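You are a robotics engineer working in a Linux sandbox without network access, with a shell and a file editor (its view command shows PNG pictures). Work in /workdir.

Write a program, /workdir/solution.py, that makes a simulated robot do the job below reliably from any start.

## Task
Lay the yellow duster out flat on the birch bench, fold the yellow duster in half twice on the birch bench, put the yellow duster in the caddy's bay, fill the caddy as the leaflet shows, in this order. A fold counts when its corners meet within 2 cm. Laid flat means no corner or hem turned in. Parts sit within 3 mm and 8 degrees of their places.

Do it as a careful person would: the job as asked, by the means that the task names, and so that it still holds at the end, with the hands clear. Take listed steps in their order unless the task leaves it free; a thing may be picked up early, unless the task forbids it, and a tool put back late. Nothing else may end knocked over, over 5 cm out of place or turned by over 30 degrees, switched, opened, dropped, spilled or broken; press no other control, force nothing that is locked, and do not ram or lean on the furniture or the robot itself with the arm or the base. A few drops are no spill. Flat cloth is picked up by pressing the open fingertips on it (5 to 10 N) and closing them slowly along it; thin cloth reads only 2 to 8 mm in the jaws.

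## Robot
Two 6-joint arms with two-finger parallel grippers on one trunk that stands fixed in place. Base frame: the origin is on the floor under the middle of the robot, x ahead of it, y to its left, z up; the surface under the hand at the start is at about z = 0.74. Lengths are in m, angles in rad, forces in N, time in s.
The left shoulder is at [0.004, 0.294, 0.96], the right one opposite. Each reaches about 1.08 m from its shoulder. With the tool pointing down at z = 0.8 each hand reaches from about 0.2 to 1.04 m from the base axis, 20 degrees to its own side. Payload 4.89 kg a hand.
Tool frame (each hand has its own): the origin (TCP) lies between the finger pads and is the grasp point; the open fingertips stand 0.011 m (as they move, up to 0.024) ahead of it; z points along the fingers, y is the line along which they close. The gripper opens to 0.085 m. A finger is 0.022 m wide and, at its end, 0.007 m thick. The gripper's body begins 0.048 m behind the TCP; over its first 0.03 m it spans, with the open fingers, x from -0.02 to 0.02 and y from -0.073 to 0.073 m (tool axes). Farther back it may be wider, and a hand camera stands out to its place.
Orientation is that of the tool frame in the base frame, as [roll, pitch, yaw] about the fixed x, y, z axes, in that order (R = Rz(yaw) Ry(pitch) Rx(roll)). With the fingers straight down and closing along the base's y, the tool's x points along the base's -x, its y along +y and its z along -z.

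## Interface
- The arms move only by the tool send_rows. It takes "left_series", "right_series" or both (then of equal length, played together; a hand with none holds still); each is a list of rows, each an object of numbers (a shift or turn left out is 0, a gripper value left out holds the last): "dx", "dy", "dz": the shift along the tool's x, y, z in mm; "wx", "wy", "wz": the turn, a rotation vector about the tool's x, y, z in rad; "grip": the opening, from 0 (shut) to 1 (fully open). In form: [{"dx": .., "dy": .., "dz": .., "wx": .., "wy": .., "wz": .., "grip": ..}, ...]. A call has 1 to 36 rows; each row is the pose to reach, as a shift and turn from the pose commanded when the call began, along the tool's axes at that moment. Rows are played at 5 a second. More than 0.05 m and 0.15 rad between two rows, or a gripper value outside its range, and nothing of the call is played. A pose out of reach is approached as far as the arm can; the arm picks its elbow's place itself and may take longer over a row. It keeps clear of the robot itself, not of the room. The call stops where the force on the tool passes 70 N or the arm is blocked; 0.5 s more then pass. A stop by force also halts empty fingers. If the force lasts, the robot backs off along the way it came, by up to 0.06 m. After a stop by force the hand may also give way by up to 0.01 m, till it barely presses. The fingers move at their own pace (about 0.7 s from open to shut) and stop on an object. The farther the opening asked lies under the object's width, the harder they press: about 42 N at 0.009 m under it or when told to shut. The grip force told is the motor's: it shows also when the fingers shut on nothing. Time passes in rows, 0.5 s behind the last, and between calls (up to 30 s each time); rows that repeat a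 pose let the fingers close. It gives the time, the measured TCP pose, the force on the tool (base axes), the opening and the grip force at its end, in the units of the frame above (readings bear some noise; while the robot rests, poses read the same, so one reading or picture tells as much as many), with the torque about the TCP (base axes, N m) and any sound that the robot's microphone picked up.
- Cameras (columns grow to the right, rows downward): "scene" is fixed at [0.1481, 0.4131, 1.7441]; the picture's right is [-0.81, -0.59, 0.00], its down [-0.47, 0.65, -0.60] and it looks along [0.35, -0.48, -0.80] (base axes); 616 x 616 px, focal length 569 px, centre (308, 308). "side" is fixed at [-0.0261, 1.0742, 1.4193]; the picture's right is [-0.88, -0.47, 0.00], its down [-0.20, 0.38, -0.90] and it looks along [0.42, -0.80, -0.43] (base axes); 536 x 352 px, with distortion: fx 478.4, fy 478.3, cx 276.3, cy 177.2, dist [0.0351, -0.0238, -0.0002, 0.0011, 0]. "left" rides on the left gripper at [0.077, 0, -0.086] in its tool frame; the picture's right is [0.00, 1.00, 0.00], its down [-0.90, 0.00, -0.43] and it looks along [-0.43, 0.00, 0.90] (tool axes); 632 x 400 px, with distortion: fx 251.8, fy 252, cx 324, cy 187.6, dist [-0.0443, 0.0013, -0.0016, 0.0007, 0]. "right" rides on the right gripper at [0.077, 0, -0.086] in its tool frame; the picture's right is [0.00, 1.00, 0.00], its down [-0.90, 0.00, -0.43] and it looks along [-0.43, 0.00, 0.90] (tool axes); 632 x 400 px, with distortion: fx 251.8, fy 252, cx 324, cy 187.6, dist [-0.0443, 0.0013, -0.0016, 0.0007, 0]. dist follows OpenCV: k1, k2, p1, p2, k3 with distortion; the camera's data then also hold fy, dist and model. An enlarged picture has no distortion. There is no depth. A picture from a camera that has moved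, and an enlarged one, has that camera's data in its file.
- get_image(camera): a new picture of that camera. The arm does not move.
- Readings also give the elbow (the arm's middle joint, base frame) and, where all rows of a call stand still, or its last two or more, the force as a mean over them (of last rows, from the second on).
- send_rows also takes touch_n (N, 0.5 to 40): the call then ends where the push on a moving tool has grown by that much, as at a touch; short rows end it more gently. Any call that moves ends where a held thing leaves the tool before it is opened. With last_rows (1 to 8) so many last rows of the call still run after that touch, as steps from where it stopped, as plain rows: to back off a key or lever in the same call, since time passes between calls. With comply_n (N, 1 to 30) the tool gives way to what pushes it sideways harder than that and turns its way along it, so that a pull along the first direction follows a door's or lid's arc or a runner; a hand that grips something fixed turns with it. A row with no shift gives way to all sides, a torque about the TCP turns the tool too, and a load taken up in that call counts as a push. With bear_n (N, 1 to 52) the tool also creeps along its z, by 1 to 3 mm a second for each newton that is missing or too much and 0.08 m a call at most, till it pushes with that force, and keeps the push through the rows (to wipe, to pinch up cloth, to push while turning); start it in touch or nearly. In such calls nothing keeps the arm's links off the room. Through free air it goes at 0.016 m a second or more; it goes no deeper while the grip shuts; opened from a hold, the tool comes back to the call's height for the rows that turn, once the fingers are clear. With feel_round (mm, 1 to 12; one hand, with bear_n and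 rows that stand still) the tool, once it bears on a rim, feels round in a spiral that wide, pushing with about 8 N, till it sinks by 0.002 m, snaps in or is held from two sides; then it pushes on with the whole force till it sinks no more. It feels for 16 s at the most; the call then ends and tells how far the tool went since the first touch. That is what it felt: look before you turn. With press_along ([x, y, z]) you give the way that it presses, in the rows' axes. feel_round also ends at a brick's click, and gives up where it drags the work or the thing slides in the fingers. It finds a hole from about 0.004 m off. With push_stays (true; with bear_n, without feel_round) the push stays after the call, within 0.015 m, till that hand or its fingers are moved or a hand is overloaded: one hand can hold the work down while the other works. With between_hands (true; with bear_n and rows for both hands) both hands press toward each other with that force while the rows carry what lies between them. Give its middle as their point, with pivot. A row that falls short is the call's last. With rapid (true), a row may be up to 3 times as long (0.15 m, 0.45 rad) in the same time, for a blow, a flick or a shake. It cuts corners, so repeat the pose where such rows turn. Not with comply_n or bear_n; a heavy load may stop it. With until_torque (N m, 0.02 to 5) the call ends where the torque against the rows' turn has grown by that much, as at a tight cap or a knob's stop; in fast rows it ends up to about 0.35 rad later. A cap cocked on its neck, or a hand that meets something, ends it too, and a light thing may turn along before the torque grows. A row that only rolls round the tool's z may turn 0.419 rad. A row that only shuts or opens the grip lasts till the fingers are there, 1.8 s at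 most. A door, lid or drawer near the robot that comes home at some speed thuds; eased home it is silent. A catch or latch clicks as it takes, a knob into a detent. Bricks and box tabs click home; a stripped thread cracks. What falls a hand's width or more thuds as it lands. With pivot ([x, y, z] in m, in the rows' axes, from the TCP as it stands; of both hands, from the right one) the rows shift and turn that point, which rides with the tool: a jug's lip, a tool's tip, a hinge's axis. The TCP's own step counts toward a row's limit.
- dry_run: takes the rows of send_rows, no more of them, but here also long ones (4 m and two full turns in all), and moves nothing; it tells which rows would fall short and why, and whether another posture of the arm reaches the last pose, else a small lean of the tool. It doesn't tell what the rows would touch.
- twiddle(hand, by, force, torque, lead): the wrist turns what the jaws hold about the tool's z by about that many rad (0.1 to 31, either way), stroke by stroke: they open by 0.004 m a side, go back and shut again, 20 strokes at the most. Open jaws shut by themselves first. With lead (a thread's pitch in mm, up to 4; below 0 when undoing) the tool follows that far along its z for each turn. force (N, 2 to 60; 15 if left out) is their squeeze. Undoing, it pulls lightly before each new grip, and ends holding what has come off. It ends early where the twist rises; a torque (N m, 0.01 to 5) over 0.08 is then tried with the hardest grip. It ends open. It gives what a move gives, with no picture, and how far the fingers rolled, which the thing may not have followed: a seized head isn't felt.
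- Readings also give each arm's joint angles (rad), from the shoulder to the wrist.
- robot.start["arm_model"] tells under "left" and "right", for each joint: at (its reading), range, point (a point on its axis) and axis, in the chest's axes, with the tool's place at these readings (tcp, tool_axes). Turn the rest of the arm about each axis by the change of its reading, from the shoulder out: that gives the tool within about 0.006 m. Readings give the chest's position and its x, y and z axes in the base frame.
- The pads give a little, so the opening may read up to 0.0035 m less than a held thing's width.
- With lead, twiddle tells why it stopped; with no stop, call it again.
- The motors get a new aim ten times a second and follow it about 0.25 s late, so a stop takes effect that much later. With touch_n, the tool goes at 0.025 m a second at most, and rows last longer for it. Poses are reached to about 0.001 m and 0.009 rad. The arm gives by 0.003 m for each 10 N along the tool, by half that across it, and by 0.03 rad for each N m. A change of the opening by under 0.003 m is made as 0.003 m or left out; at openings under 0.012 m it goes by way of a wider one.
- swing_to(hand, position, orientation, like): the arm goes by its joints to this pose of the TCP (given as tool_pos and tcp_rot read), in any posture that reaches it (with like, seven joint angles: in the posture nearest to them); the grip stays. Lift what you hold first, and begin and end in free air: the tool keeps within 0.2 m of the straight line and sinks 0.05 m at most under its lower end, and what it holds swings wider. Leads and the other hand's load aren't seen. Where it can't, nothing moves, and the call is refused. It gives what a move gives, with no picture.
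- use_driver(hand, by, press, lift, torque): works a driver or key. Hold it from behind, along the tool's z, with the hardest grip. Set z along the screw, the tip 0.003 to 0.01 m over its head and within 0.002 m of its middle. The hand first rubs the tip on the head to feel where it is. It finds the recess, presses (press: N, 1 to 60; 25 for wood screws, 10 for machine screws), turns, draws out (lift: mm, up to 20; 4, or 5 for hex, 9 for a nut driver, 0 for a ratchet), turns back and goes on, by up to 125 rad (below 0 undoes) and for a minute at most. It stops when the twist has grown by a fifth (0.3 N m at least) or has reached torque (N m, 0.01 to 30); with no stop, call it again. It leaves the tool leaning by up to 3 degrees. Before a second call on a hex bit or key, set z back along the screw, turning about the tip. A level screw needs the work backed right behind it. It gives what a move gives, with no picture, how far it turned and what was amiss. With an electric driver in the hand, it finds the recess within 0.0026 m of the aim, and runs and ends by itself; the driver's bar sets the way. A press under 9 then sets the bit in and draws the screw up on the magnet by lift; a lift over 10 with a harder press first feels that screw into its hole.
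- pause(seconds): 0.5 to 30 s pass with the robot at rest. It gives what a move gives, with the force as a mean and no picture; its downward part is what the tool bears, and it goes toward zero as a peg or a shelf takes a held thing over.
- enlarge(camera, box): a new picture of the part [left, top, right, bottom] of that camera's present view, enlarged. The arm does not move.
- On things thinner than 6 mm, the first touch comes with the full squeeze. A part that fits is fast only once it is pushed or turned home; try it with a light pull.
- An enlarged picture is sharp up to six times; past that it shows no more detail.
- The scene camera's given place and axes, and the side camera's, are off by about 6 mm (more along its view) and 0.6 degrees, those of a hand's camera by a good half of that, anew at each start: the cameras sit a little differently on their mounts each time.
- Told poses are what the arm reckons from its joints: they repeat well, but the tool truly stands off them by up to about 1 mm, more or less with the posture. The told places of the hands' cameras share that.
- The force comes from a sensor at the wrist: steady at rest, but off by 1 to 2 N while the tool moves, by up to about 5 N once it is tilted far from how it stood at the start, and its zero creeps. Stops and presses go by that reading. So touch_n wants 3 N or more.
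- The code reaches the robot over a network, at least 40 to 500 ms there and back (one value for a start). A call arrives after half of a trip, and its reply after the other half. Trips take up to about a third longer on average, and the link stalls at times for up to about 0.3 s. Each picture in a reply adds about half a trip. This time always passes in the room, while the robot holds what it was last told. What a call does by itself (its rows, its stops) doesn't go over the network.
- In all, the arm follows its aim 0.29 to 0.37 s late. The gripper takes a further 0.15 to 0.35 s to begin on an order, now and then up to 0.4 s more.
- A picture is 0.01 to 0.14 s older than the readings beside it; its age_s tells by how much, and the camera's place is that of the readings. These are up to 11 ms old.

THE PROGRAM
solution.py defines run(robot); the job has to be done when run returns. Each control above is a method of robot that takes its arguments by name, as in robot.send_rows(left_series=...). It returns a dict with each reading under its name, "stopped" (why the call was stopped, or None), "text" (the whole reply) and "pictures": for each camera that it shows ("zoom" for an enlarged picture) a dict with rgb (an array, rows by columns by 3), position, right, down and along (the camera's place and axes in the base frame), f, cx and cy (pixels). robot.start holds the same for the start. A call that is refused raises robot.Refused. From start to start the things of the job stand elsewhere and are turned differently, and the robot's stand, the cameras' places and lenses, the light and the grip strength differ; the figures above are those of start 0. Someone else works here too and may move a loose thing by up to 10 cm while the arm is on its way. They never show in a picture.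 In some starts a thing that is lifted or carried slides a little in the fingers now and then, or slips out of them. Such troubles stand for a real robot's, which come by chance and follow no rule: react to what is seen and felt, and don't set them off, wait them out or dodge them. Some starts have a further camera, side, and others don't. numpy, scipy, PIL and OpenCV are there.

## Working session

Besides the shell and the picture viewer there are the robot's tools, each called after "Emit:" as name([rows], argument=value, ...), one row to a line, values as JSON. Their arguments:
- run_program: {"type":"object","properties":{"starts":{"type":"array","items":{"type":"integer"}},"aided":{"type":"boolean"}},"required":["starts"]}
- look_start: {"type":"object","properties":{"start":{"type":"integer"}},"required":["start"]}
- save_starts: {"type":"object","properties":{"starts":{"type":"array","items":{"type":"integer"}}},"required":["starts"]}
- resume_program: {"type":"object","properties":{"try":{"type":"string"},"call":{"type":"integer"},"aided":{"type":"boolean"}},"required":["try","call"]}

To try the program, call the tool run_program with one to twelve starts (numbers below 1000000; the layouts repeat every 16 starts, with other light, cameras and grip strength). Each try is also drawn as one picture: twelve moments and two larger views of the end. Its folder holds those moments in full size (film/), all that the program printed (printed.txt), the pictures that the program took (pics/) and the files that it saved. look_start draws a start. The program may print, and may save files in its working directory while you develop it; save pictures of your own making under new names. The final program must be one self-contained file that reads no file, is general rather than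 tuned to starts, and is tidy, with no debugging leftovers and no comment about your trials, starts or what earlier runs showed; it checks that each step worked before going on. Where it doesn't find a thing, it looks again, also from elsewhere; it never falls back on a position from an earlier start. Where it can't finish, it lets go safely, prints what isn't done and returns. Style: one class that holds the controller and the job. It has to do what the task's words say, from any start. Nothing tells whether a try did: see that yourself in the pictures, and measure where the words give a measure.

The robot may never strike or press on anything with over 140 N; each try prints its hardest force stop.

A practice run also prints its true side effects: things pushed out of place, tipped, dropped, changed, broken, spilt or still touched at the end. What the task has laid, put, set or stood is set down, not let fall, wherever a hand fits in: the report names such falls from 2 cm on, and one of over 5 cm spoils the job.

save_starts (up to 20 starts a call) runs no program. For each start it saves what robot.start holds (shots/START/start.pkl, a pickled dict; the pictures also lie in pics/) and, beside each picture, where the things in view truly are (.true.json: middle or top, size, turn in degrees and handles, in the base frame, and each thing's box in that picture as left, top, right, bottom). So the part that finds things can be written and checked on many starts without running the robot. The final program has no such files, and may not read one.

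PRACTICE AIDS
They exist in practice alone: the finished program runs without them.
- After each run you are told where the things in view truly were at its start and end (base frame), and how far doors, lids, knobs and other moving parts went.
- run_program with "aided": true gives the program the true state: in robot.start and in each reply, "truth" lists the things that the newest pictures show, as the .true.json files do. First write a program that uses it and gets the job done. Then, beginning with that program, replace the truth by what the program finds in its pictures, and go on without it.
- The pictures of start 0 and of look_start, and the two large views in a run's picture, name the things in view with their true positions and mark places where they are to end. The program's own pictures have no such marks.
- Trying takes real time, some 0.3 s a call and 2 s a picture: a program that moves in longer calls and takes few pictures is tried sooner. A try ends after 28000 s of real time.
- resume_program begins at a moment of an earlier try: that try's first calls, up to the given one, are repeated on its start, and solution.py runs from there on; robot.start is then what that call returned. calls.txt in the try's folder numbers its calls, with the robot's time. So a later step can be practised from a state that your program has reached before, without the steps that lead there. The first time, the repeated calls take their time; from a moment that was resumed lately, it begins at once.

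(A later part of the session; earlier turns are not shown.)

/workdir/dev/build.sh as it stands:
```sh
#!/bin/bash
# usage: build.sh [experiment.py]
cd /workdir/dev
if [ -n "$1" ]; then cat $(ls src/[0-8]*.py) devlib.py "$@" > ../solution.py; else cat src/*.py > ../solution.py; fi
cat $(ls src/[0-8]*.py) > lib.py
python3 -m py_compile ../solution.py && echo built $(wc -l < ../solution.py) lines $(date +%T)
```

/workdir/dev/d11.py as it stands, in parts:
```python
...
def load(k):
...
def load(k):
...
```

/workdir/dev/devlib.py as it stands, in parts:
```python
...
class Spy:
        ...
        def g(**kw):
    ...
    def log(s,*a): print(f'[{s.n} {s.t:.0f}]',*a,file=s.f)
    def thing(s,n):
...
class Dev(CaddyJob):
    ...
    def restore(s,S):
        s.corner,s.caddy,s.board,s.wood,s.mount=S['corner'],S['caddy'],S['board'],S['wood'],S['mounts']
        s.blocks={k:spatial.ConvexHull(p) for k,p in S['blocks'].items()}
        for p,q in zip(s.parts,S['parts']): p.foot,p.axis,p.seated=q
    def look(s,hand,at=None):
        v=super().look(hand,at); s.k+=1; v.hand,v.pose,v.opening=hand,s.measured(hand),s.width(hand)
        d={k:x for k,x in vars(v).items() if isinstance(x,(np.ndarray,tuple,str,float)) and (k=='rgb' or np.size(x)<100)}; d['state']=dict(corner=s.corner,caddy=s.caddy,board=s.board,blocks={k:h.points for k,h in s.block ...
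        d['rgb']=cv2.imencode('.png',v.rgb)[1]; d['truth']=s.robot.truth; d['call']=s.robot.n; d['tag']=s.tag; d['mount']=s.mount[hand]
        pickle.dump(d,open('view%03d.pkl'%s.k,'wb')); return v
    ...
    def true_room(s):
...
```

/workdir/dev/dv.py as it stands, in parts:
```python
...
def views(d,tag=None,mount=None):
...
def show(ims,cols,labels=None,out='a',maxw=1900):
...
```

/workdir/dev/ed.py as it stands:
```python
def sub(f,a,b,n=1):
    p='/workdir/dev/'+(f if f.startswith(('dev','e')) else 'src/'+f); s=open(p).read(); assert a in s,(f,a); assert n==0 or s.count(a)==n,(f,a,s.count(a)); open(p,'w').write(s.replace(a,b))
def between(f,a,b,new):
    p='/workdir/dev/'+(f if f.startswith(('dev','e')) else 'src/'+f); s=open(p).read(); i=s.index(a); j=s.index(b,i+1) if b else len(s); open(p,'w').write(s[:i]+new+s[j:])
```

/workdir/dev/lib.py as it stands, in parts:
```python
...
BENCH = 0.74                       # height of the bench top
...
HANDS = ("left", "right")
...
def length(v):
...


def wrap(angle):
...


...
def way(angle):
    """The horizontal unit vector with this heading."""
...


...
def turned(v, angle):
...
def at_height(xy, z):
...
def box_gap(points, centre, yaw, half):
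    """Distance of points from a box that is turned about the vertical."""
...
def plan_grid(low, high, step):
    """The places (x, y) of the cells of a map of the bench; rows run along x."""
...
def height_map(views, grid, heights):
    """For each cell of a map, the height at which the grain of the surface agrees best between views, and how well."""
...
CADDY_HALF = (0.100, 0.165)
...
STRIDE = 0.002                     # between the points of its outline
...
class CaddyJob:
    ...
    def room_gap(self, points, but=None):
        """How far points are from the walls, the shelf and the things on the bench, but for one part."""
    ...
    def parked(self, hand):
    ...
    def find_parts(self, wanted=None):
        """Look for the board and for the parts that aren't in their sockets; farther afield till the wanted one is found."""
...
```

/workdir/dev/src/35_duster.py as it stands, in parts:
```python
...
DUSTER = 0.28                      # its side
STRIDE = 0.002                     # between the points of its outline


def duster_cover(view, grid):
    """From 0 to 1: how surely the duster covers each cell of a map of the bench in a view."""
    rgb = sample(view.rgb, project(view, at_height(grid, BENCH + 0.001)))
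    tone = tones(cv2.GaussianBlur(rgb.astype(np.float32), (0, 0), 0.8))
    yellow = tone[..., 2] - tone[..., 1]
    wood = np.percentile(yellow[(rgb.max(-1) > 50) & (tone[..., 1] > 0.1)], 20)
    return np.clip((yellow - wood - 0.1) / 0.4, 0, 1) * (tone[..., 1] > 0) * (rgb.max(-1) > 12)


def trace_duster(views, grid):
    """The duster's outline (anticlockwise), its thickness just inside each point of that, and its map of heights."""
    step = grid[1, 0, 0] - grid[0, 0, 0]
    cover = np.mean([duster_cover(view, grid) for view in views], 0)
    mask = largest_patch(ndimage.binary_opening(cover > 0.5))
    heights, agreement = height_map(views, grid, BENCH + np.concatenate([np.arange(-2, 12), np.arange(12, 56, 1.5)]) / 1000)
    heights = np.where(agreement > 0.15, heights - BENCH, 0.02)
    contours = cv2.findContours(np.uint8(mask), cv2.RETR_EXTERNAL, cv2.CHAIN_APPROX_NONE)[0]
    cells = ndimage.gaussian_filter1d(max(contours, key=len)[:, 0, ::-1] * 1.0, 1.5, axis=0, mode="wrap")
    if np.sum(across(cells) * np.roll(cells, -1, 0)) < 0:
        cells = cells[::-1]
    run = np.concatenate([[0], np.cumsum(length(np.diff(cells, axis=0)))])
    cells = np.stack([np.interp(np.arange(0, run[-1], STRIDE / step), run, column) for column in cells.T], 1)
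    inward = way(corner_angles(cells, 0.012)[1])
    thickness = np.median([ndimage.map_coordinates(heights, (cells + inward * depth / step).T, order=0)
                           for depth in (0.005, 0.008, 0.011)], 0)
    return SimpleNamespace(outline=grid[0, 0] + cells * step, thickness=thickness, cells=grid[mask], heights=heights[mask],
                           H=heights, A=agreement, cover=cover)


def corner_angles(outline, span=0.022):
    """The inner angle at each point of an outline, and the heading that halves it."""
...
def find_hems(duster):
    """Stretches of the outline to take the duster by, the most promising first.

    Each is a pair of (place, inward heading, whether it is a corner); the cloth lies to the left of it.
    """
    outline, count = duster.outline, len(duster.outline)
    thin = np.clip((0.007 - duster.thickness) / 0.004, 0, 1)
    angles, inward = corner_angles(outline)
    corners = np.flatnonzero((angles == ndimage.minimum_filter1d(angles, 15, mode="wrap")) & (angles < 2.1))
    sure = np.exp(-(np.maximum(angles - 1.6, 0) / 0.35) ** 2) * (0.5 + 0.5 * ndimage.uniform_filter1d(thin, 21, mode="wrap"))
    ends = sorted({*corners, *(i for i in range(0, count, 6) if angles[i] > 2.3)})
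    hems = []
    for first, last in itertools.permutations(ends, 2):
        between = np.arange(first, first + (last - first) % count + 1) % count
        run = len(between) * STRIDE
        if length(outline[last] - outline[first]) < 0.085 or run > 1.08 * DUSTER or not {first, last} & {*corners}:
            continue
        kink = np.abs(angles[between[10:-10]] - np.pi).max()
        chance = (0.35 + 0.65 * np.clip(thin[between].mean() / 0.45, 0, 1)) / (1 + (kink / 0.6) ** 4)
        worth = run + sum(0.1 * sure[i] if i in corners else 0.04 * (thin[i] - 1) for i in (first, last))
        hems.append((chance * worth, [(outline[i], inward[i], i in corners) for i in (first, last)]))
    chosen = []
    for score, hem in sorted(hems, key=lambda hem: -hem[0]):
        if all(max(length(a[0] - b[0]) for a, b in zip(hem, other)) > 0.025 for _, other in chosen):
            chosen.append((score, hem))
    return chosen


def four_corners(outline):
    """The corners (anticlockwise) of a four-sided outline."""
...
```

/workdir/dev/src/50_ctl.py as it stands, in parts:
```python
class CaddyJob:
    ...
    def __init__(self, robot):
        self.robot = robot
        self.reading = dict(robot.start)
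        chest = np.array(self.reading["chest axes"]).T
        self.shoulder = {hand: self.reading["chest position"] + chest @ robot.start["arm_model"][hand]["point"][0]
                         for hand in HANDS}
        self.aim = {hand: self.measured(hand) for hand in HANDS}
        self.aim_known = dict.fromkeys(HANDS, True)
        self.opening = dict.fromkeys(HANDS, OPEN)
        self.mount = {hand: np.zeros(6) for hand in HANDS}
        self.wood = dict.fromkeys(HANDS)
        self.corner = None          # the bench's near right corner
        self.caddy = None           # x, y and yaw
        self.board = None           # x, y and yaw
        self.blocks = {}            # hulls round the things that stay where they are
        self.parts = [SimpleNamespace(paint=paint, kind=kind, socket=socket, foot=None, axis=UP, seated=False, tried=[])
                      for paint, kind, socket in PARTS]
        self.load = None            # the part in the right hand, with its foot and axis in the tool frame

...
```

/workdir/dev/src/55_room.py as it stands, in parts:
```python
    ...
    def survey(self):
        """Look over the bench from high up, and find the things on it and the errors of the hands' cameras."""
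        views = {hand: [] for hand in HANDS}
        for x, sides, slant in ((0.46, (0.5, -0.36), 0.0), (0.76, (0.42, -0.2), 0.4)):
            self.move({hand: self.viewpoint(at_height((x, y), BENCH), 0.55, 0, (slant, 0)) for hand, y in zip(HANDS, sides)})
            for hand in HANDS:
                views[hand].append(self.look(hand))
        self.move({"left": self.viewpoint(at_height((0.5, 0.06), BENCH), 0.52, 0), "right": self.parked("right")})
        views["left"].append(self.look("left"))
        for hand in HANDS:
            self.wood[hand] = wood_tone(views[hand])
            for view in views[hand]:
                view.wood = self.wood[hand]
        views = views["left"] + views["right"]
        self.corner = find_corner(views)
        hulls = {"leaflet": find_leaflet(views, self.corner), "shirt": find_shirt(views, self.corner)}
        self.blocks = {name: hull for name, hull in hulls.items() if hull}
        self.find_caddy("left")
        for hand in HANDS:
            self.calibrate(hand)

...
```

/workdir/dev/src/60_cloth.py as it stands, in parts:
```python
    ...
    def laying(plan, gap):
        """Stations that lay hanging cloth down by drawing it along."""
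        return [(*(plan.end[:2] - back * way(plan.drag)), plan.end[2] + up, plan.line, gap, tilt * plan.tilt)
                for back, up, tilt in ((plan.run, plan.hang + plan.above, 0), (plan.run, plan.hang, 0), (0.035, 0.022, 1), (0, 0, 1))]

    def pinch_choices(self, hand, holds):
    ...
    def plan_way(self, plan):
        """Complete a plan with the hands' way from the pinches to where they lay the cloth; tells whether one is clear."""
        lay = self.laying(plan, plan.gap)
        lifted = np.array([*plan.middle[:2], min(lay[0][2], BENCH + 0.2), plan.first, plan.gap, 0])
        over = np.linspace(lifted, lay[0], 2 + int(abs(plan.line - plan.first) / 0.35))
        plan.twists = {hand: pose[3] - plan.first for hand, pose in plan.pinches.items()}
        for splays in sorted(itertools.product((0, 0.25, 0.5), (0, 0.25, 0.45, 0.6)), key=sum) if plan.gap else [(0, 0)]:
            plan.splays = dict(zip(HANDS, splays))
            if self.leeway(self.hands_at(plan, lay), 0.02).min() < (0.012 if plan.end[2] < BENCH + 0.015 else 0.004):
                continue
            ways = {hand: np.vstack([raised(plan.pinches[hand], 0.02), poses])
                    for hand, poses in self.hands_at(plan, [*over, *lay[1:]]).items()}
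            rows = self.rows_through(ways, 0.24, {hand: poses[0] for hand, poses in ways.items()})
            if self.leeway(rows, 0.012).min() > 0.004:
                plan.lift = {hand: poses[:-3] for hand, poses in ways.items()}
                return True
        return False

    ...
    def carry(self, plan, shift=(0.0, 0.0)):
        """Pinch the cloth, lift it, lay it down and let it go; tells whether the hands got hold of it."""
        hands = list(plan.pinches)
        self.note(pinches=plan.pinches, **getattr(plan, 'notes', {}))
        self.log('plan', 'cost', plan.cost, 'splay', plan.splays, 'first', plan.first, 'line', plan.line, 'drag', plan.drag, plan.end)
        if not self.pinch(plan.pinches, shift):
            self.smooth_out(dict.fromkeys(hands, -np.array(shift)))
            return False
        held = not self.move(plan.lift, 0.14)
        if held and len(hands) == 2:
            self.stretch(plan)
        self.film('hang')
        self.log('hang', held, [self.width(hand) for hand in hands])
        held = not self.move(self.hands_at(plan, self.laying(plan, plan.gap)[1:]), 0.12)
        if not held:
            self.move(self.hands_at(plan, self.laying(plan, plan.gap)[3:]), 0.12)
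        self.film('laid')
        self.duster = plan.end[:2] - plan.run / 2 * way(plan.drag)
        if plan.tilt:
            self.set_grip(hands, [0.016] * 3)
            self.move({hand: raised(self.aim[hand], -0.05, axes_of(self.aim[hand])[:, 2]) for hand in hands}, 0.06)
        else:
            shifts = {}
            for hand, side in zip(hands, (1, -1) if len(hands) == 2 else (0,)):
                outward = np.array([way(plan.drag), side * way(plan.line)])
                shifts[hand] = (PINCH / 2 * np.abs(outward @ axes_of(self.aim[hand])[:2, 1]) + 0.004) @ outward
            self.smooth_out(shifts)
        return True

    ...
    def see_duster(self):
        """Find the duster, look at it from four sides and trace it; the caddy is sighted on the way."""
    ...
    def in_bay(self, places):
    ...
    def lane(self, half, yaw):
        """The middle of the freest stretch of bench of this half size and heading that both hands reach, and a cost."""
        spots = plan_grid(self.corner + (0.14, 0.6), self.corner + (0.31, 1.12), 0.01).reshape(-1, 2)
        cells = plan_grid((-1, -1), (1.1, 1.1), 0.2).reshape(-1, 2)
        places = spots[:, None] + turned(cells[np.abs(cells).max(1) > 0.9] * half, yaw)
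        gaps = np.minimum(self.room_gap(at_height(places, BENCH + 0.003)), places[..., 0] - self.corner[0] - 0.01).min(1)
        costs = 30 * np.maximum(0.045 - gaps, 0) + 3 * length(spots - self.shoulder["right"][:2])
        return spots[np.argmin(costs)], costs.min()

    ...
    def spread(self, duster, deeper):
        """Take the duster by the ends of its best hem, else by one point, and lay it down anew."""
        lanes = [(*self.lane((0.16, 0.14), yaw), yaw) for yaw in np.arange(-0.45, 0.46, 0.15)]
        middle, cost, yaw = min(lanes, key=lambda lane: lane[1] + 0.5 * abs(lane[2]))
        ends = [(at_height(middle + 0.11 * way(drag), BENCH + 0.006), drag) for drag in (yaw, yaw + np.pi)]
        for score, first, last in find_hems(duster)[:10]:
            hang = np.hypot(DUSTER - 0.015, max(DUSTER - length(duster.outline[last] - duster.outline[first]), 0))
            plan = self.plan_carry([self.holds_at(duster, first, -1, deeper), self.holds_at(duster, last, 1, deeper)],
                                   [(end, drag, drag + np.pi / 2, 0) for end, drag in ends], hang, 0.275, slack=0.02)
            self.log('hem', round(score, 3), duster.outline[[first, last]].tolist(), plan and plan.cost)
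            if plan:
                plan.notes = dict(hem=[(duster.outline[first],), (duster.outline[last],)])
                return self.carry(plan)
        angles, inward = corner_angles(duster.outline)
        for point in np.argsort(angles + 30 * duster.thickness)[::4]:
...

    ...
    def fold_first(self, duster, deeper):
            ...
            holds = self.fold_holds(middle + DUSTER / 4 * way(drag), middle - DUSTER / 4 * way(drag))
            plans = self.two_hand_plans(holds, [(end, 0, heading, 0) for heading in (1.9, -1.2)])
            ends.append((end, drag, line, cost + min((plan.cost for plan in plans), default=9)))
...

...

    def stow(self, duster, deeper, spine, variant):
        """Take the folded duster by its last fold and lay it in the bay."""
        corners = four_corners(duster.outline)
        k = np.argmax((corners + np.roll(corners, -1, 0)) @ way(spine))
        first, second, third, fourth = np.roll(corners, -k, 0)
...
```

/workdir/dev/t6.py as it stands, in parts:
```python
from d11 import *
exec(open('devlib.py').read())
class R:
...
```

```bash
cd /workdir/dev; python3 - <<'E'
from ed import *
f='35_duster.py'
sub(f,'STRIDE = 0.002 ','PINCH = 0.05                       # the opening from which the fingers pinch it up\nSTRIDE = 0.002 ')
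sub(f,'def duster_cover(view, grid):','def duster_cover(view, grid, floor):')
sub(f,'at_height(grid, BENCH + 0.001)','at_height(grid, floor + 0.001)')
sub(f,'def trace_duster(views, grid):','def trace_duster(views, grid, floor):')
sub(f,'duster_cover(view, grid) for','duster_cover(view, grid, floor) for')
sub(f,'height_map(views, grid, BENCH +','height_map(views, grid, floor +')
sub(f,'heights - BENCH, 0.02','heights - floor, 0.02')
sub(f,"Each is a pair of (place, inward heading, whether it is a corner); the cloth lies to the left of it.","Each is a score and the numbers of its first and last point.")
sub(f,"angles, inward = corner_angles(outline)\n    corners = np.flat","angles = corner_angles(outline)[0]\n    corners = np.flat")
between(f,"        hems.append((chance * worth","    return chosen",'''        hems.append((chance * worth, first, last))
    chosen = []
    for score, *ends in sorted(hems, reverse=True):
        if all(length(outline[ends] - outline[others]).max() > 0.025 for _, *others in chosen):
            chosen.append((score, *ends))
''')
f='60_cloth.py'
sub(f,"for back, up, tilt in ((plan.run, plan.hang + plan.above, 0), (plan.run, plan.hang, 0), (0.035, 0.022, 1), (0, 0, 1))]",
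"for back, up, tilt in ((plan.run, plan.hang + plan.above, 0), (plan.run, plan.hang, 0),\n                                       (0.02 + 0.11 * plan.run, 0.022, 1), (0, 0, 1))]")
sub(f,"< (0.012 if plan.end[2] < BENCH + 0.015 else 0.004):","< 0.006:")
sub(f,"middle + 0.11 * way(drag)","middle + 0.09 * way(drag)")
sub(f,"0.275","0.26",2)
sub(f,"[(end, 0, heading, 0) for heading in (1.9, -1.2)]","[(end, 0, 1.9, 0), (end, 0, 1.9 - np.pi, 0)]")
sub(f,"self.duster = plan.end[:2] - plan.run / 2 * way(plan.drag)","self.duster, self.spine = plan.end[:2] - 0.4 * plan.run * way(plan.drag), plan.drag")
sub(f,"def stow(self, duster, deeper, spine, variant)","def stow(self, duster, deeper, variant)")
sub(f,"@ way(spine))","@ way(self.spine))")
sub('50_ctl.py',"        self.blocks = {} ","        self.duster = None          # x and y of its middle\n        self.spine = 0.0            # the heading from its middle to its last fold\n        self.blocks = {} ")
sub('55_room.py',"        hulls = {\"leaflet\"","        self.duster = self.corner + (0.22, 0.9)\n        hulls = {\"leaflet\"")
sub('devlib.py',"        for p,q in zip(s.parts,S['parts'])","        s.duster,s.spine=S.get('duster'),S.get('spine')\n        for p,q in zip(s.parts,S['parts'])")
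sub('devlib.py',"d['state']=dict(","d['state']=dict(duster=s.duster,spine=s.spine,")
E
cat >> devlib.py <<'E'
    def true_stage(s):
        t=s.robot.thing('duster')
        if not t: return None
        c=np.array(t['own_corners']); d=length(c[:,None]-c[None])
        half=min(max(d[0,1],d[2,3]),max(d[0,3],d[1,2])); inb=s.in_bay(np.array(t['centre'][:2]))
        return SimpleNamespace(open=t['lies_open'],half=half,quarter=d.max(),top=t['top_z'],bay=inb,cz=c[:,2].max())
    def shape_log(s,d,tag):
        c=four_corners(d.outline); r=cv2.minAreaRect(np.float32(d.outline)); T=s.true_stage()
        s.log('SHAPE',tag,'area %.3f'%(len(d.cells)*1e-6/DUSTER**2),'rect',np.sort(r[1]).round(3),'sides',length(c-np.roll(c,1,0)).round(3),'diag',length(c-np.roll(c,2,0))[:2].round(3),'h98 %.3f'%np.percentile(d.heights,98),
              'TRUE',T and 'open %.2f half %.3f quarter %.3f top %.3f cz %.3f bay %d'%(T.open,T.half,T.quarter,T.top,T.cz,T.bay))
        return T
E
cat > e10.py <<'E'
def run(robot):
    j=Dev(robot); j.filming=True
    variant='ABC'[int(abs(robot.start['left_tool_pos'][0])*1e4)%3]
    try:
        j.tag='survey'; j.survey(); j.find_parts(); j.log('room',j.corner,j.caddy,list(j.blocks),variant)
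        done=0; fails=0
        for it in range(13):
            j.tag='it%d'%it
            d=j.see_duster(); T=j.shape_log(d,'%s stage %d'%(j.tag,done))
            ok=[True,T.open>=0.95,T.half<0.04 and T.open>0.44,T.quarter<0.05 and T.open>0.2,T.bay]
            done=next(n for n in (done+1,done,0) if ok[n])
            if done==4 or it==12: break
            deeper=0.006*(fails%3)
            got=j.stow(d,deeper,variant) if done==3 else (j.spread,j.fold_first,j.fold_second)[done](d,deeper)
            fails=0 if got else fails+1
    except Exception as e:
        import traceback; j.log('ERR',traceback.format_exc())
E
./build.sh e10.py; cat t6.py | head -30
```

```text
built 1744 lines 16:37:28
from d11 import *
exec(open('devlib.py').read())
class R:
    Refused=Exception
    def __init__(s,k): s.start=pickle.load(open(f'/workdir/shots/{k%16}/start.pkl','rb'))
for k in STARTS:
    V=load(k); S=[v for v in V if v.tag=='survey']; j=Dev(R(k)); j.corner=c=find_corner(S); P=[v for v in V if v.tag=='parts']
    j.blocks={n:h for n,h in dict(leaflet=find_leaflet(S,c),shirt=find_shirt(S,c)).items() if h}
    near=c+(.22,.68); j.caddy,cnt=search_caddy(S[-1],near-.26,near+.26); t=thing(S[-1],'finishing caddy')
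    near=c+(.2,.3); j.board,f=find_rectangle(P,at_height(plan_grid(near-.25,near+.3,.003),BOARD_TOP),'board',BOARD_HALF)
    j.robot.truth=P[-1].truth; t0=time.time(); rest=j.spot_parts(P,j.parts,near-.26,near+.28); t1=time.time()
    j.aim['left']=j.parked('left'); out=[]
    for p in j.parts:
        if p.foot is None: out.append('NONE'); continue
        if p.axis[2]>.9: G=j.grasps(p); out.append('S%d%s'%(len(G),'' if j.socket_pose(j.load_of(p,G[0][0])) is not None else '!') if G else 'S0!!')
        else:
            if abs(p.axis[2])<.15:
                m=p.foot+p.axis*p.kind.height/2; m[2]=j.floor(m,0)[2]+p.kind.radius; p.axis=at_height(unit(p.axis[:2]),0); p.foot=m-p.axis*p.kind.height/2
            j.log=lambda *a:out.append('L%s %.2f/%.2f d%.2f'%(a[1],length(a[2][4:]),length(a[3][4:]),length((a[2]-a[3])[:2]))); j.take=lambda *a:0; j.set_down=lambda g:0
            try: j.turn_up(p)
            except RuntimeError: out.append('L!!')
        p.seated=True; j.put_caddy(j.caddy)
    print(k,round(cnt,1),((j.caddy[:2]-t['centre'][:2])*1000).round(),list(j.blocks),round(t1-t0,1),round(time.time()-t1,1),out)
```

```bash
cd /workdir/dev; cat > t12.py <<'E'
from dv import *
exec(open('devlib.py').read())
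class R:
    Refused=Exception
    def __init__(s,k):
        s.start=pickle.load(open(f'/workdir/shots/{k%16}/start.pkl','rb')); T={}
        for f in glob.glob(f'/workdir/shots/{k%16}/pics/*.true.json'):
            J=json.load(open(f)); J=J if isinstance(J,list) else [v for v in J.values() if isinstance(v,list)][0]
            for t in J: T[t['name']]=t
        s.start['truth']=list(T.values())
def fake(mid,yaw,a,b):
    c=mid+turned(np.array([(-a,-b),(a,-b),(a,b),(-a,b)])/2,yaw)
    o=np.vstack([np.linspace(p,q,int(length(q-p)/STRIDE),endpoint=False) for p,q in zip(c,np.roll(c,-1,0))])
    return SimpleNamespace(outline=o,thickness=np.full(len(o),.002))
if __name__=='__main__':
  for k in map(int,sys.argv[1:]):
    j=Dev(R(k)); j.log=lambda *a:0
    try: j.true_room()
    except Exception as e: print(k,'no truth',e); continue
    j.aim={h:j.parked(h) for h in HANDS}; out=[]; got=[]
    def carry(p,*a): got.append(p); j.spine=p.drag; out.append('c%.1f l%d d%d s%s'%(p.cost,np.degrees(p.line),np.degrees(wrap(p.drag)),list(p.splays.values())))
    j.carry=carry
    mid,cost,yaw=min([(*j.lane((0.16,0.14),y),y) for y in np.arange(-.45,.46,.15)],key=lambda l:l[1]+.5*abs(l[2]))
    def T(f,*a):
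        t=time.time()
        try: f(*a)
        except RuntimeError as e: out.append('FAIL')
        out[-1]+=' t%.0f'%(time.time()-t)
    T(j.spread,fake(mid,yaw,.28,.28),0); T(j.fold_first,fake(mid,yaw,.28,.28),0); p=got[-1]
    T(j.fold_second,fake(p.end[:2]-.058*way(p.drag),p.drag,.14,.28),0); p=got[-1]
    for v in 'ABC':
        j.spine=p.drag; T(j.stow,fake(p.end[:2]-.058*way(p.drag),p.drag,.14,.14),0,v)
    print(k,'lane',(mid-j.corner).round(2),'%.1f %.2f'%(cost,yaw),'|',' | '.join(out))
E
python3 t12.py 0 1 2 3 4 5 6 7 > /tmp/a.txt & python3 t12.py 8 9 10 11 12 13 14 15 > /tmp/b.txt; wait; cat /tmp/a.txt /tmp/b.txt
```

```text
0 lane [0.18 0.6 ] 3.2 -0.00 | c0.0 l-270 d0 s[0, 0.6] t3 | FAIL t0 | FAIL t0 | FAIL t0 | FAIL t0 | FAIL t0
1 lane [0.21 0.84] 2.7 -0.00 | c-0.3 l90 d-180 s[0, 0.25] t0 | c2.4 l90 d0 s[0, 0] t0 | c2.7 l109 d-160 s[0, 0.25] t0 | c0.1 l-23 d176 s[0, 0] t0 | c0.2 l-23 d176 s[0, 0] t0 | c0.0 l86 d176 s[0, 0.25] t0
2 lane [0.21 0.91] 2.7 -0.00 | c-0.3 l90 d-180 s[0, 0.25] t0 | c2.3 l90 d0 s[0, 0] t0 | c2.5 l109 d20 s[0, 0.25] t0 | c0.1 l-13 d6 s[0, 0] t0 | c0.2 l-13 d6 s[0, 0] t0 | c-0.0 l96 d6 s[0, 0.25] t0
3 lane [0.22 0.85] 2.6 -0.00 | c-0.3 l90 d-180 s[0, 0.45] t0 | c2.4 l90 d0 s[0, 0] t0 | c2.7 l109 d-160 s[0, 0.25] t0 | c0.1 l-21 d178 s[0, 0] t0 | c0.2 l-21 d178 s[0, 0] t0 | c0.0 l88 d178 s[0, 0.25] t0
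4 lane [0.18 0.64] 3.1 -0.00 | c2.5 l135 d0 s[0, 0] t3 | c2.5 l49 d-40 s[0, 0] t0 | FAIL t2 | c0.2 l-44 d-84 s[0, 0] t0 | c0.2 l-44 d-84 s[0, 0] t0 | c0.2 l5 d-84 s[0.25, 0.25] t0
5 lane [0.22 0.9 ] 2.7 -0.00 | c-0.3 l90 d-180 s[0, 0.45] t0 | c2.5 l90 d0 s[0, 0.25] t0 | c3.1 l70 d-20 s[0.25, 0] t0 | c0.1 l20 d0 s[0, 0] t0 | c0.2 l20 d0 s[0, 0] t0 | c-0.0 l90 d0 s[0, 0.25] t0
6 lane [0.21 0.91] 2.8 -0.00 | c-0.3 l90 d-180 s[0, 0.25] t0 | c2.4 l90 d0 s[0, 0] t0 | c2.6 l130 d-140 s[0, 0.25] t0 | c0.2 l40 d-99 s[0, 0] t0 | c0.2 l40 d-99 s[0, 0] t0 | c0.1 l170 d-99 s[0.25, 0.25] t0
7 lane [0.21 0.87] 2.7 -0.00 | c-0.3 l90 d-180 s[0, 0.25] t0 | c2.3 l90 d0 s[0, 0] t0 | c2.7 l130 d-140 s[0, 0.25] t0 | c0.2 l-43 d176 s[0, 0] t0 | c0.2 l-43 d176 s[0, 0] t0 | c0.1 l86 d176 s[0, 0.25] t0
8 lane [0.2  0.71] 3.0 -0.00 | FAIL t13 | c2.3 l90 d0 s[0, 0] t0 | c2.5 l109 d20 s[0, 0.25] t0 | c0.1 l-13 d6 s[0, 0] t0 | c0.2 l-13 d6 s[0, 0] t0 | c-0.0 l96 d6 s[0, 0.25] t0
9 lane [0.21 0.86] 2.8 -0.00 | c-0.3 l90 d-180 s[0, 0.45] t0 | c2.4 l90 d0 s[0, 0] t0 | c2.7 l90 d0 s[0, 0.25] t0 | c0.0 l2 d2 s[0, 0] t0 | c0.2 l2 d2 s[0, 0] t0 | c-0.1 l92 d2 s[0, 0.25] t0
10 lane [0.18 0.66] 2.9 -0.00 | FAIL t14 | c2.6 l65 d-24 s[0, 0] t0 | c2.5 l109 d20 s[0, 0.45] t0 | c0.1 l-23 d-3 s[0, 0] t0 | c0.2 l-23 d-3 s[0, 0] t0 | c0.0 l86 d-3 s[0, 0.25] t0
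11 lane [0.2  0.87] 2.9 -0.00 | c-0.3 l90 d-180 s[0, 0] t0 | c2.3 l90 d0 s[0, 0] t0 | c2.5 l110 d20 s[0, 0.25] t0 | c0.1 l-24 d-4 s[0, 0] t0 | c0.2 l-24 d-4 s[0, 0] t0 | c0.0 l85 d-4 s[0, 0.25] t0
12 lane [0.21 0.93] 2.9 -0.00 | c-0.3 l90 d-180 s[0, 0.45] t0 | c2.4 l90 d0 s[0, 0] t0 | c2.8 l90 d0 s[0.25, 0] t0 | c0.0 l4 d4 s[0, 0] t0 | c0.2 l4 d4 s[0, 0] t0 | c-0.1 l94 d4 s[0, 0.25] t0
13 lane [0.18 0.6 ] 3.0 -0.00 | c-0.0 l90 d0 s[0, 0.45] t1 | c3.2 l90 d-180 s[0.5, 0.25] t1 | c3.4 l90 d0 s[0.5, 0.25] t0 | c0.1 l-35 d-35 s[0, 0] t0 | c0.3 l-35 d-35 s[0, 0] t0 | c0.1 l54 d-35 s[0, 0.25] t0
14 lane [0.22 0.86] 2.5 -0.00 | c-0.3 l90 d-180 s[0, 0.25] t0 | c2.3 l90 d0 s[0, 0] t0 | c2.6 l109 d-160 s[0, 0.25] t0 | c0.1 l-19 d-180 s[0, 0] t0 | c0.2 l-19 d-180 s[0, 0] t0 | c-0.0 l90 d-180 s[0, 0] t0
15 lane [0.25 0.92] 2.8 -0.15 | c-0.3 l81 d171 s[0, 0.25] t0 | c2.5 l49 d-40 s[0, 0] t0 | FAIL t1 | c0.2 l31 d-8 s[0, 0] t0 | c0.2 l31 d-8 s[0, 0] t0 | c0.2 l81 d-8 s[0, 0.25] t0
```

```bash
cd /workdir/dev; python3 - <<'E'
from ed import *
f='60_cloth.py'
sub(f,"costs = 30 * np.maximum(0.045 - gaps, 0) + 3 * length(spots - self.shoulder[\"right\"][:2])","costs = 30 * np.maximum(0.045 - gaps, 0) + 10 * np.maximum(-gaps, 0) ** 0.5 + 2 * length(spots - self.shoulder[\"right\"][:2])")
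sub(f,"self.corner + (0.14, 0.6), self.corner + (0.31, 1.12)","self.corner + (0.14, 0.72), self.corner + (0.33, 1.12)")
E
./build.sh e10.py; sed -i "s/'%.1f %.2f'%(cost,yaw)/'gap %.3f %.2f'%(0.045-(cost-2*length(mid-j.shoulder['right'][:2]))\/30,yaw)/" t12.py
python3 t12.py 0 1 2 3 4 5 6 7 > /tmp/a.txt & python3 t12.py 8 9 10 11 12 13 14 15 > /tmp/b.txt; wait; cat /tmp/a.txt /tmp/b.txt | sed 's/ t0//g'
```

```text
built 1744 lines 16:38:37
0 lane [0.25 0.82] gap 0.007 -0.00 | c1.2 l135 d0 s[0, 0] t5 | c2.2 l90 d-180 s[0.5, 0.25] t2 | c2.5 l90 d0 s[0.5, 0.25] | c0.1 l-39 d-39 s[0, 0] | c0.3 l-39 d-39 s[0, 0] | c0.1 l50 d-39 s[0, 0.25]
1 lane [0.21 0.84] gap 0.040 -0.00 | c-0.3 l90 d-180 s[0, 0.25] | c1.5 l50 d-40 s[0, 0] | c1.6 l109 d-160 s[0, 0] | c0.1 l-23 d176 s[0, 0] | c0.2 l-23 d176 s[0, 0] | c0.0 l86 d176 s[0, 0.25]
2 lane [0.21 0.91] gap 0.040 -0.00 | c-0.3 l90 d-180 s[0, 0.25] | c1.5 l50 d-40 s[0, 0] | c1.5 l110 d20 s[0, 0.25] | c0.1 l-13 d6 s[0, 0] | c0.2 l-13 d6 s[0, 0] | c-0.0 l96 d6 s[0, 0.25]
3 lane [0.22 0.85] gap 0.045 -0.00 | c-0.3 l90 d-180 s[0, 0.45] | c1.5 l50 d-40 s[0, 0] | c1.6 l109 d-160 s[0, 0] | c0.1 l-21 d178 s[0, 0] | c0.2 l-21 d178 s[0, 0] | c0.0 l88 d178 s[0, 0.25]
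4 lane [0.2  0.94] gap 0.029 -0.00 | c-0.3 l90 d-180 s[0, 0.45] | c1.6 l50 d-40 s[0, 0] | FAIL t2 | c0.2 l-44 d-84 s[0, 0] | c0.2 l-44 d-84 s[0, 0] | c0.2 l5 d-84 s[0.25, 0.25]
5 lane [0.22 0.9 ] gap 0.045 -0.00 | c-0.3 l90 d-180 s[0, 0.45] | c1.6 l90 d0 s[0, 0.25] | c2.3 l70 d-20 s[0.25, 0] | c0.1 l20 d0 s[0, 0] | c0.2 l20 d0 s[0, 0] | c-0.0 l90 d0 s[0, 0.25]
6 lane [0.21 0.91] gap 0.038 -0.00 | c-0.3 l90 d-180 s[0, 0.25] | c1.5 l50 d-40 s[0, 0] | c1.6 l110 d20 s[0, 0.45] | c0.1 l-29 d-9 s[0, 0] | c0.2 l-29 d-9 s[0, 0] | c0.0 l80 d-9 s[0, 0.25]
7 lane [0.21 0.87] gap 0.040 -0.00 | c-0.3 l90 d-180 s[0, 0.25] | c1.5 l90 d0 s[0, 0] | c1.9 l130 d-140 s[0, 0.25] | c0.2 l-43 d176 s[0, 0] | c0.2 l-43 d176 s[0, 0] | c0.1 l86 d176 s[0, 0.25]
8 lane [0.2  0.72] gap 0.010 -0.00 | FAIL t13 | c1.5 l90 d0 s[0, 0] | c1.8 l109 d20 s[0, 0.25] | c0.1 l-13 d6 s[0, 0] | c0.2 l-13 d6 s[0, 0] | c-0.0 l96 d6 s[0, 0.25]
9 lane [0.21 0.86] gap 0.040 -0.00 | c-0.3 l90 d-180 s[0, 0.45] | c1.6 l50 d-40 s[0, 0] | c1.6 l109 d-160 s[0, 0] | c0.1 l-17 d-177 s[0, 0] | c0.2 l-17 d-177 s[0, 0] | c-0.0 l92 d-177 s[0, 0.25]
10 lane [0.19 0.76] gap 0.011 -0.00 | FAIL t15 | c1.5 l90 d0 s[0, 0] | c1.9 l90 d0 s[0.25, 0] | c0.0 l-3 d-3 s[0, 0] | c0.2 l-3 d-3 s[0, 0] | c-0.1 l86 d-3 s[0, 0.25]
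11 lane [0.2  0.87] gap 0.030 -0.00 | c-0.3 l90 d-180 s[0, 0] | c1.5 l50 d-40 s[0, 0] | c1.5 l110 d20 s[0, 0.25] | c0.1 l-24 d-4 s[0, 0] | c0.2 l-24 d-4 s[0, 0] | c0.0 l85 d-4 s[0, 0.25]
12 lane [0.21 0.93] gap 0.036 -0.00 | c-0.3 l90 d-180 s[0, 0.45] | c1.6 l50 d-40 s[0, 0] | FAIL t2 | c0.2 l44 d4 s[0, 0] | c0.2 l44 d4 s[0, 0] | c0.2 l94 d4 s[0, 0.25]
13 lane [0.19 0.89] gap 0.007 -0.00 | c0.6 l90 d0 s[0, 0.25] t2 | FAIL t1 | FAIL t1 | c0.1 l-35 d-35 s[0, 0] | c0.3 l-35 d-35 s[0, 0] | FAIL
14 lane [0.22 0.86] gap 0.045 -0.00 | c-0.3 l90 d-180 s[0, 0.25] | c1.5 l50 d-40 s[0, 0] | c1.5 l109 d20 s[0, 0.45] | c0.1 l-20 d0 s[0, 0] | c0.4 l70 d90 s[0, 0] | c-0.0 l90 d0 s[0, 0]
15 lane [0.25 0.92] gap 0.045 -0.15 | c-0.3 l81 d171 s[0, 0.25] | c1.6 l49 d-40 s[0, 0] | FAIL t1 | c0.2 l31 d-8 s[0, 0] | c0.2 l31 d-8 s[0, 0] | c0.2 l81 d-8 s[0, 0.25]
```

```bash
cd /workdir/dev; python3 - <<'E'
from ed import *
f='60_cloth.py'
sub(f,"""        gaps = np.minimum(self.room_gap(at_height(places, BENCH + 0.003)), places[..., 0] - self.corner[0] - 0.01).min(1)
""","""        gaps = np.min([self.room_gap(at_height(places, BENCH + 0.003)), places[..., 0] - self.corner[0] - 0.01,
                       box_gap(at_height(places, 0), at_height(self.caddy, 0), self.caddy[2], [*CADDY_HALF, 1])], (0, 2))
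""")
E
./build.sh e10.py; cat > t13.py <<'E'
from t12 import *
rooms={}
for d in sorted(glob.glob('/workdir/runs/01[1-5]_*')):
    k=int(d.split('start')[1])%16; V=views(d.split('/')[-1],'survey')
    if len(V)<5 or not hasattr(V[0],'clear') and 0: continue
    if hasattr(V[-1],'state') and V[-1].state['blocks']: rooms[k]=V[-1].state['blocks'],V[-1].state['corner']
print(sorted(rooms))
for k,(b,c) in rooms.items():
    s=b.get('shirt'); print(k,s is not None and (s[:12,:2]-c).round(2).tolist())
E
python3 t13.py
```

```text
built 1745 lines 16:39:30
[0, 1, 2, 3, 5, 7, 8, 11, 12]
0 [[0.48, 1.14], [0.48, 1.18], [0.39, 1.27], [0.35, 1.28], [0.31, 1.26], [0.29, 1.23], [0.28, 1.17], [0.28, 1.17], [0.36, 1.09], [0.42, 1.08], [0.45, 1.08], [0.45, 1.08]]
1 [[0.48, 1.16], [0.47, 1.2], [0.43, 1.25], [0.38, 1.27], [0.32, 1.26], [0.29, 1.23], [0.28, 1.17], [0.28, 1.17], [0.35, 1.09], [0.41, 1.08], [0.45, 1.08], [0.45, 1.08]]
3 [[0.48, 1.16], [0.45, 1.22], [0.43, 1.25], [0.34, 1.27], [0.32, 1.26], [0.29, 1.23], [0.28, 1.17], [0.28, 1.17], [0.35, 1.09], [0.41, 1.08], [0.44, 1.08], [0.46, 1.11]]
7 [[0.48, 1.16], [0.48, 1.18], [0.42, 1.26], [0.35, 1.28], [0.32, 1.26], [0.29, 1.23], [0.28, 1.17], [0.28, 1.17], [0.35, 1.09], [0.41, 1.08], [0.44, 1.08], [0.45, 1.09]]
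2 [[0.48, 1.15], [0.47, 1.19], [0.39, 1.27], [0.35, 1.28], [0.32, 1.26], [0.29, 1.23], [0.28, 1.17], [0.28, 1.17], [0.35, 1.09], [0.44, 1.08], [0.44, 1.08], [0.46, 1.11]]
5 [[0.48, 1.16], [0.46, 1.21], [0.44, 1.25], [0.38, 1.27], [0.32, 1.26], [0.29, 1.23], [0.28, 1.18], [0.28, 1.18], [0.35, 1.09], [0.42, 1.08], [0.45, 1.08], [0.45, 1.09]]
8 [[0.48, 1.16], [0.47, 1.18], [0.38, 1.27], [0.35, 1.27], [0.32, 1.26], [0.28, 1.22], [0.28, 1.18], [0.28, 1.17], [0.35, 1.09], [0.41, 1.08], [0.44, 1.08], [0.46, 1.1]]
11 [[0.48, 1.14], [0.47, 1.19], [0.38, 1.27], [0.35, 1.28], [0.35, 1.28], [0.29, 1.23], [0.28, 1.17], [0.28, 1.17], [0.35, 1.09], [0.41, 1.08], [0.44, 1.08], [0.45, 1.08]]
12 [[0.48, 1.16], [0.48, 1.17], [0.39, 1.27], [0.35, 1.28], [0.32, 1.26], [0.29, 1.23], [0.28, 1.17], [0.28, 1.17], [0.35, 1.09], [0.41, 1.08], [0.44, 1.08], [0.45, 1.08]]
```

```bash
cd /workdir/dev; python3 - <<'E'
from ed import *
between('devlib.py',"        P=b+(-0.032","        l=T('leaflet')","""        P=s.corner+np.array([[0.48,1.16],[0.47,1.2],[0.43,1.25],[0.35,1.28],[0.32,1.26],[0.29,1.23],[0.28,1.17],[0.35,1.09],[0.41,1.08],[0.45,1.08]])
        s.blocks={'shirt':spatial.ConvexHull(np.vstack([at_height(P,BENCH-0.05),at_height(P,BENCH+0.04),at_height((P+P.mean(0))/2,BENCH+0.08)]))}
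""")
E
./build.sh e10.py; cat > t14.py <<'E'
from t12 import *
ims=[]
for k in range(16):
    j=Dev(R(k)); j.true_room(); g=plan_grid(j.corner+(-.05,.35),j.corner+(.65,1.35),.003)
    G=np.minimum(j.room_gap(at_height(g,BENCH+.003)),g[...,0]-j.corner[0]); im=np.uint8(np.where(G<0,60,np.where(G<.045,170,230)))[...,None].repeat(3,2)
    mid,cost,yaw=min([(*j.lane((0.16,0.14),y),y) for y in np.arange(-.45,.46,.15)],key=lambda l:l[1]+.5*abs(l[2]))
    o=fake(mid,yaw,.28,.28).outline; c=np.int32((o-g[0,0])/.003); im[c[:,0],c[:,1]]=(0,0,255)
    ims.append(im[::-1,::-1].copy()); print(k,j.corner,(mid-j.corner).round(2),round(yaw,2),round(0.045-(cost-2*length(mid-j.shoulder['right'][:2]))/30,3))
show(ims,6,list(map(str,range(16))))
E
python3 t14.py
```

```text
built 1745 lines 16:39:49
0 [ 0.28  -0.585] [0.18 0.96] -0.0 0.001
1 [ 0.38  -0.585] [0.21 0.84] -0.0 0.04
2 [ 0.28  -0.585] [0.21 0.9 ] -0.0 0.038
3 [ 0.38  -0.585] [0.22 0.85] -0.0 0.045
4 [ 0.38  -0.635] [0.19 0.93] -0.0 0.02
5 [ 0.38  -0.585] [0.22 0.9 ] -0.0 0.044
6 [ 0.28  -0.585] [0.21 0.91] -0.0 0.036
7 [ 0.33  -0.585] [0.21 0.87] -0.0 0.04
8 [ 0.33  -0.685] [0.18 0.94] -0.0 0.01
9 [ 0.38  -0.585] [0.21 0.86] -0.0 0.04
10 [ 0.28  -0.635] [0.21 0.95] -0.15 0.017
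11 [ 0.28  -0.585] [0.2  0.87] -0.0 0.03
12 [ 0.38  -0.635] [0.2  0.92] -0.0 0.028
13 [ 0.33  -0.635] [0.17 0.98] -0.0 -0.039
14 [ 0.38  -0.635] [0.22 0.86] -0.0 0.045
15 [ 0.33  -0.585] [0.24 0.92] -0.15 0.044
```

View /workdir/v/a.png

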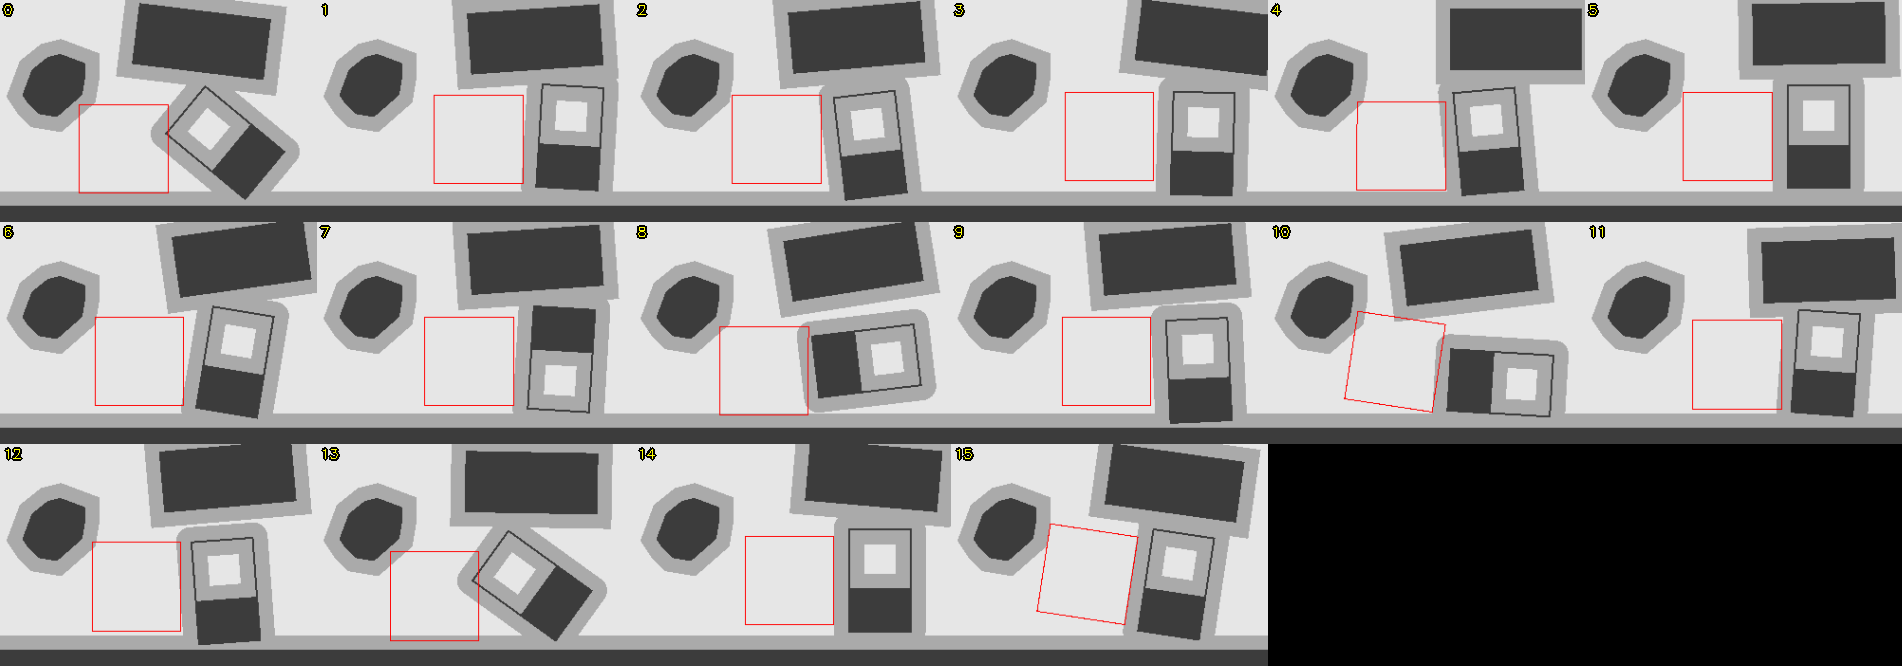

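```bash
cd /workdir/dev; cat > t15.py <<'E'
from t12 import *
for k in (0,13,8,10,4):
    j=Dev(R(k)); j.true_room(); out=[]
    for yaw in np.arange(-.75,.76,.15):
        spots=plan_grid(j.corner+(.13,.72),j.corner+(.36,1.17),.005).reshape(-1,2)
        o=fake(np.zeros(2),yaw,.28,.28).outline[::10]; o=np.vstack([o,turned(np.array([(1,1),(1,-1),(-1,1),(-1,-1)])*.14,yaw)]); P=spots[:,None]+o
        G=np.min([j.room_gap(at_height(P,BENCH+.003)),box_gap(at_height(P,0),at_height(j.caddy,0),j.caddy[2],[*CADDY_HALF,1])],(0,2)); F=P[...,0].min(1)-j.corner[0]
        m=np.minimum(G,F+.01); i=np.argmax(m); out.append('%.2f:%d(%.2f,%.2f)'%(yaw,m[i]*1000,*(spots[i]-j.corner)))
    print(k,*out)
E
python3 t15.py
```

```text
0 -0.75:20(0.36,1.16) -0.60:20(0.36,1.16) -0.45:20(0.36,1.16) -0.30:22(0.36,1.16) -0.15:17(0.36,1.16) 0.00:18(0.15,0.99) 0.15:17(0.36,1.17) 0.30:19(0.36,1.17) 0.45:21(0.36,1.17) 0.60:20(0.36,1.16) 0.75:18(0.36,1.16)
13 -0.75:20(0.36,1.16) -0.60:20(0.36,1.16) -0.45:20(0.36,1.16) -0.30:22(0.36,1.16) -0.15:17(0.36,1.16) 0.00:15(0.36,1.16) 0.15:17(0.36,1.17) 0.30:19(0.36,1.17) 0.45:21(0.36,1.17) 0.60:20(0.36,1.16) 0.75:18(0.36,1.16)
8 -0.75:20(0.36,1.15) -0.60:20(0.36,1.15) -0.45:20(0.36,1.15) -0.30:22(0.36,1.15) -0.15:17(0.36,1.15) 0.00:30(0.16,0.96) 0.15:26(0.18,0.95) 0.30:19(0.19,0.96) 0.45:21(0.36,1.16) 0.60:20(0.36,1.16) 0.75:21(0.21,1.00)
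10 -0.75:21(0.21,1.00) -0.60:20(0.21,0.99) -0.45:25(0.22,0.97) -0.30:26(0.20,0.97) -0.15:23(0.18,0.95) 0.00:30(0.16,0.96) 0.15:20(0.17,0.97) 0.30:19(0.36,1.17) 0.45:21(0.36,1.17) 0.60:20(0.36,1.16) 0.75:22(0.21,1.00)
4 -0.75:27(0.22,0.99) -0.60:27(0.22,0.98) -0.45:26(0.21,0.98) -0.30:26(0.20,0.97) -0.15:25(0.18,0.95) 0.00:36(0.17,0.94) 0.15:32(0.19,0.94) 0.30:25(0.20,0.95) 0.45:23(0.20,0.96) 0.60:25(0.21,0.98) 0.75:27(0.22,0.98)
```

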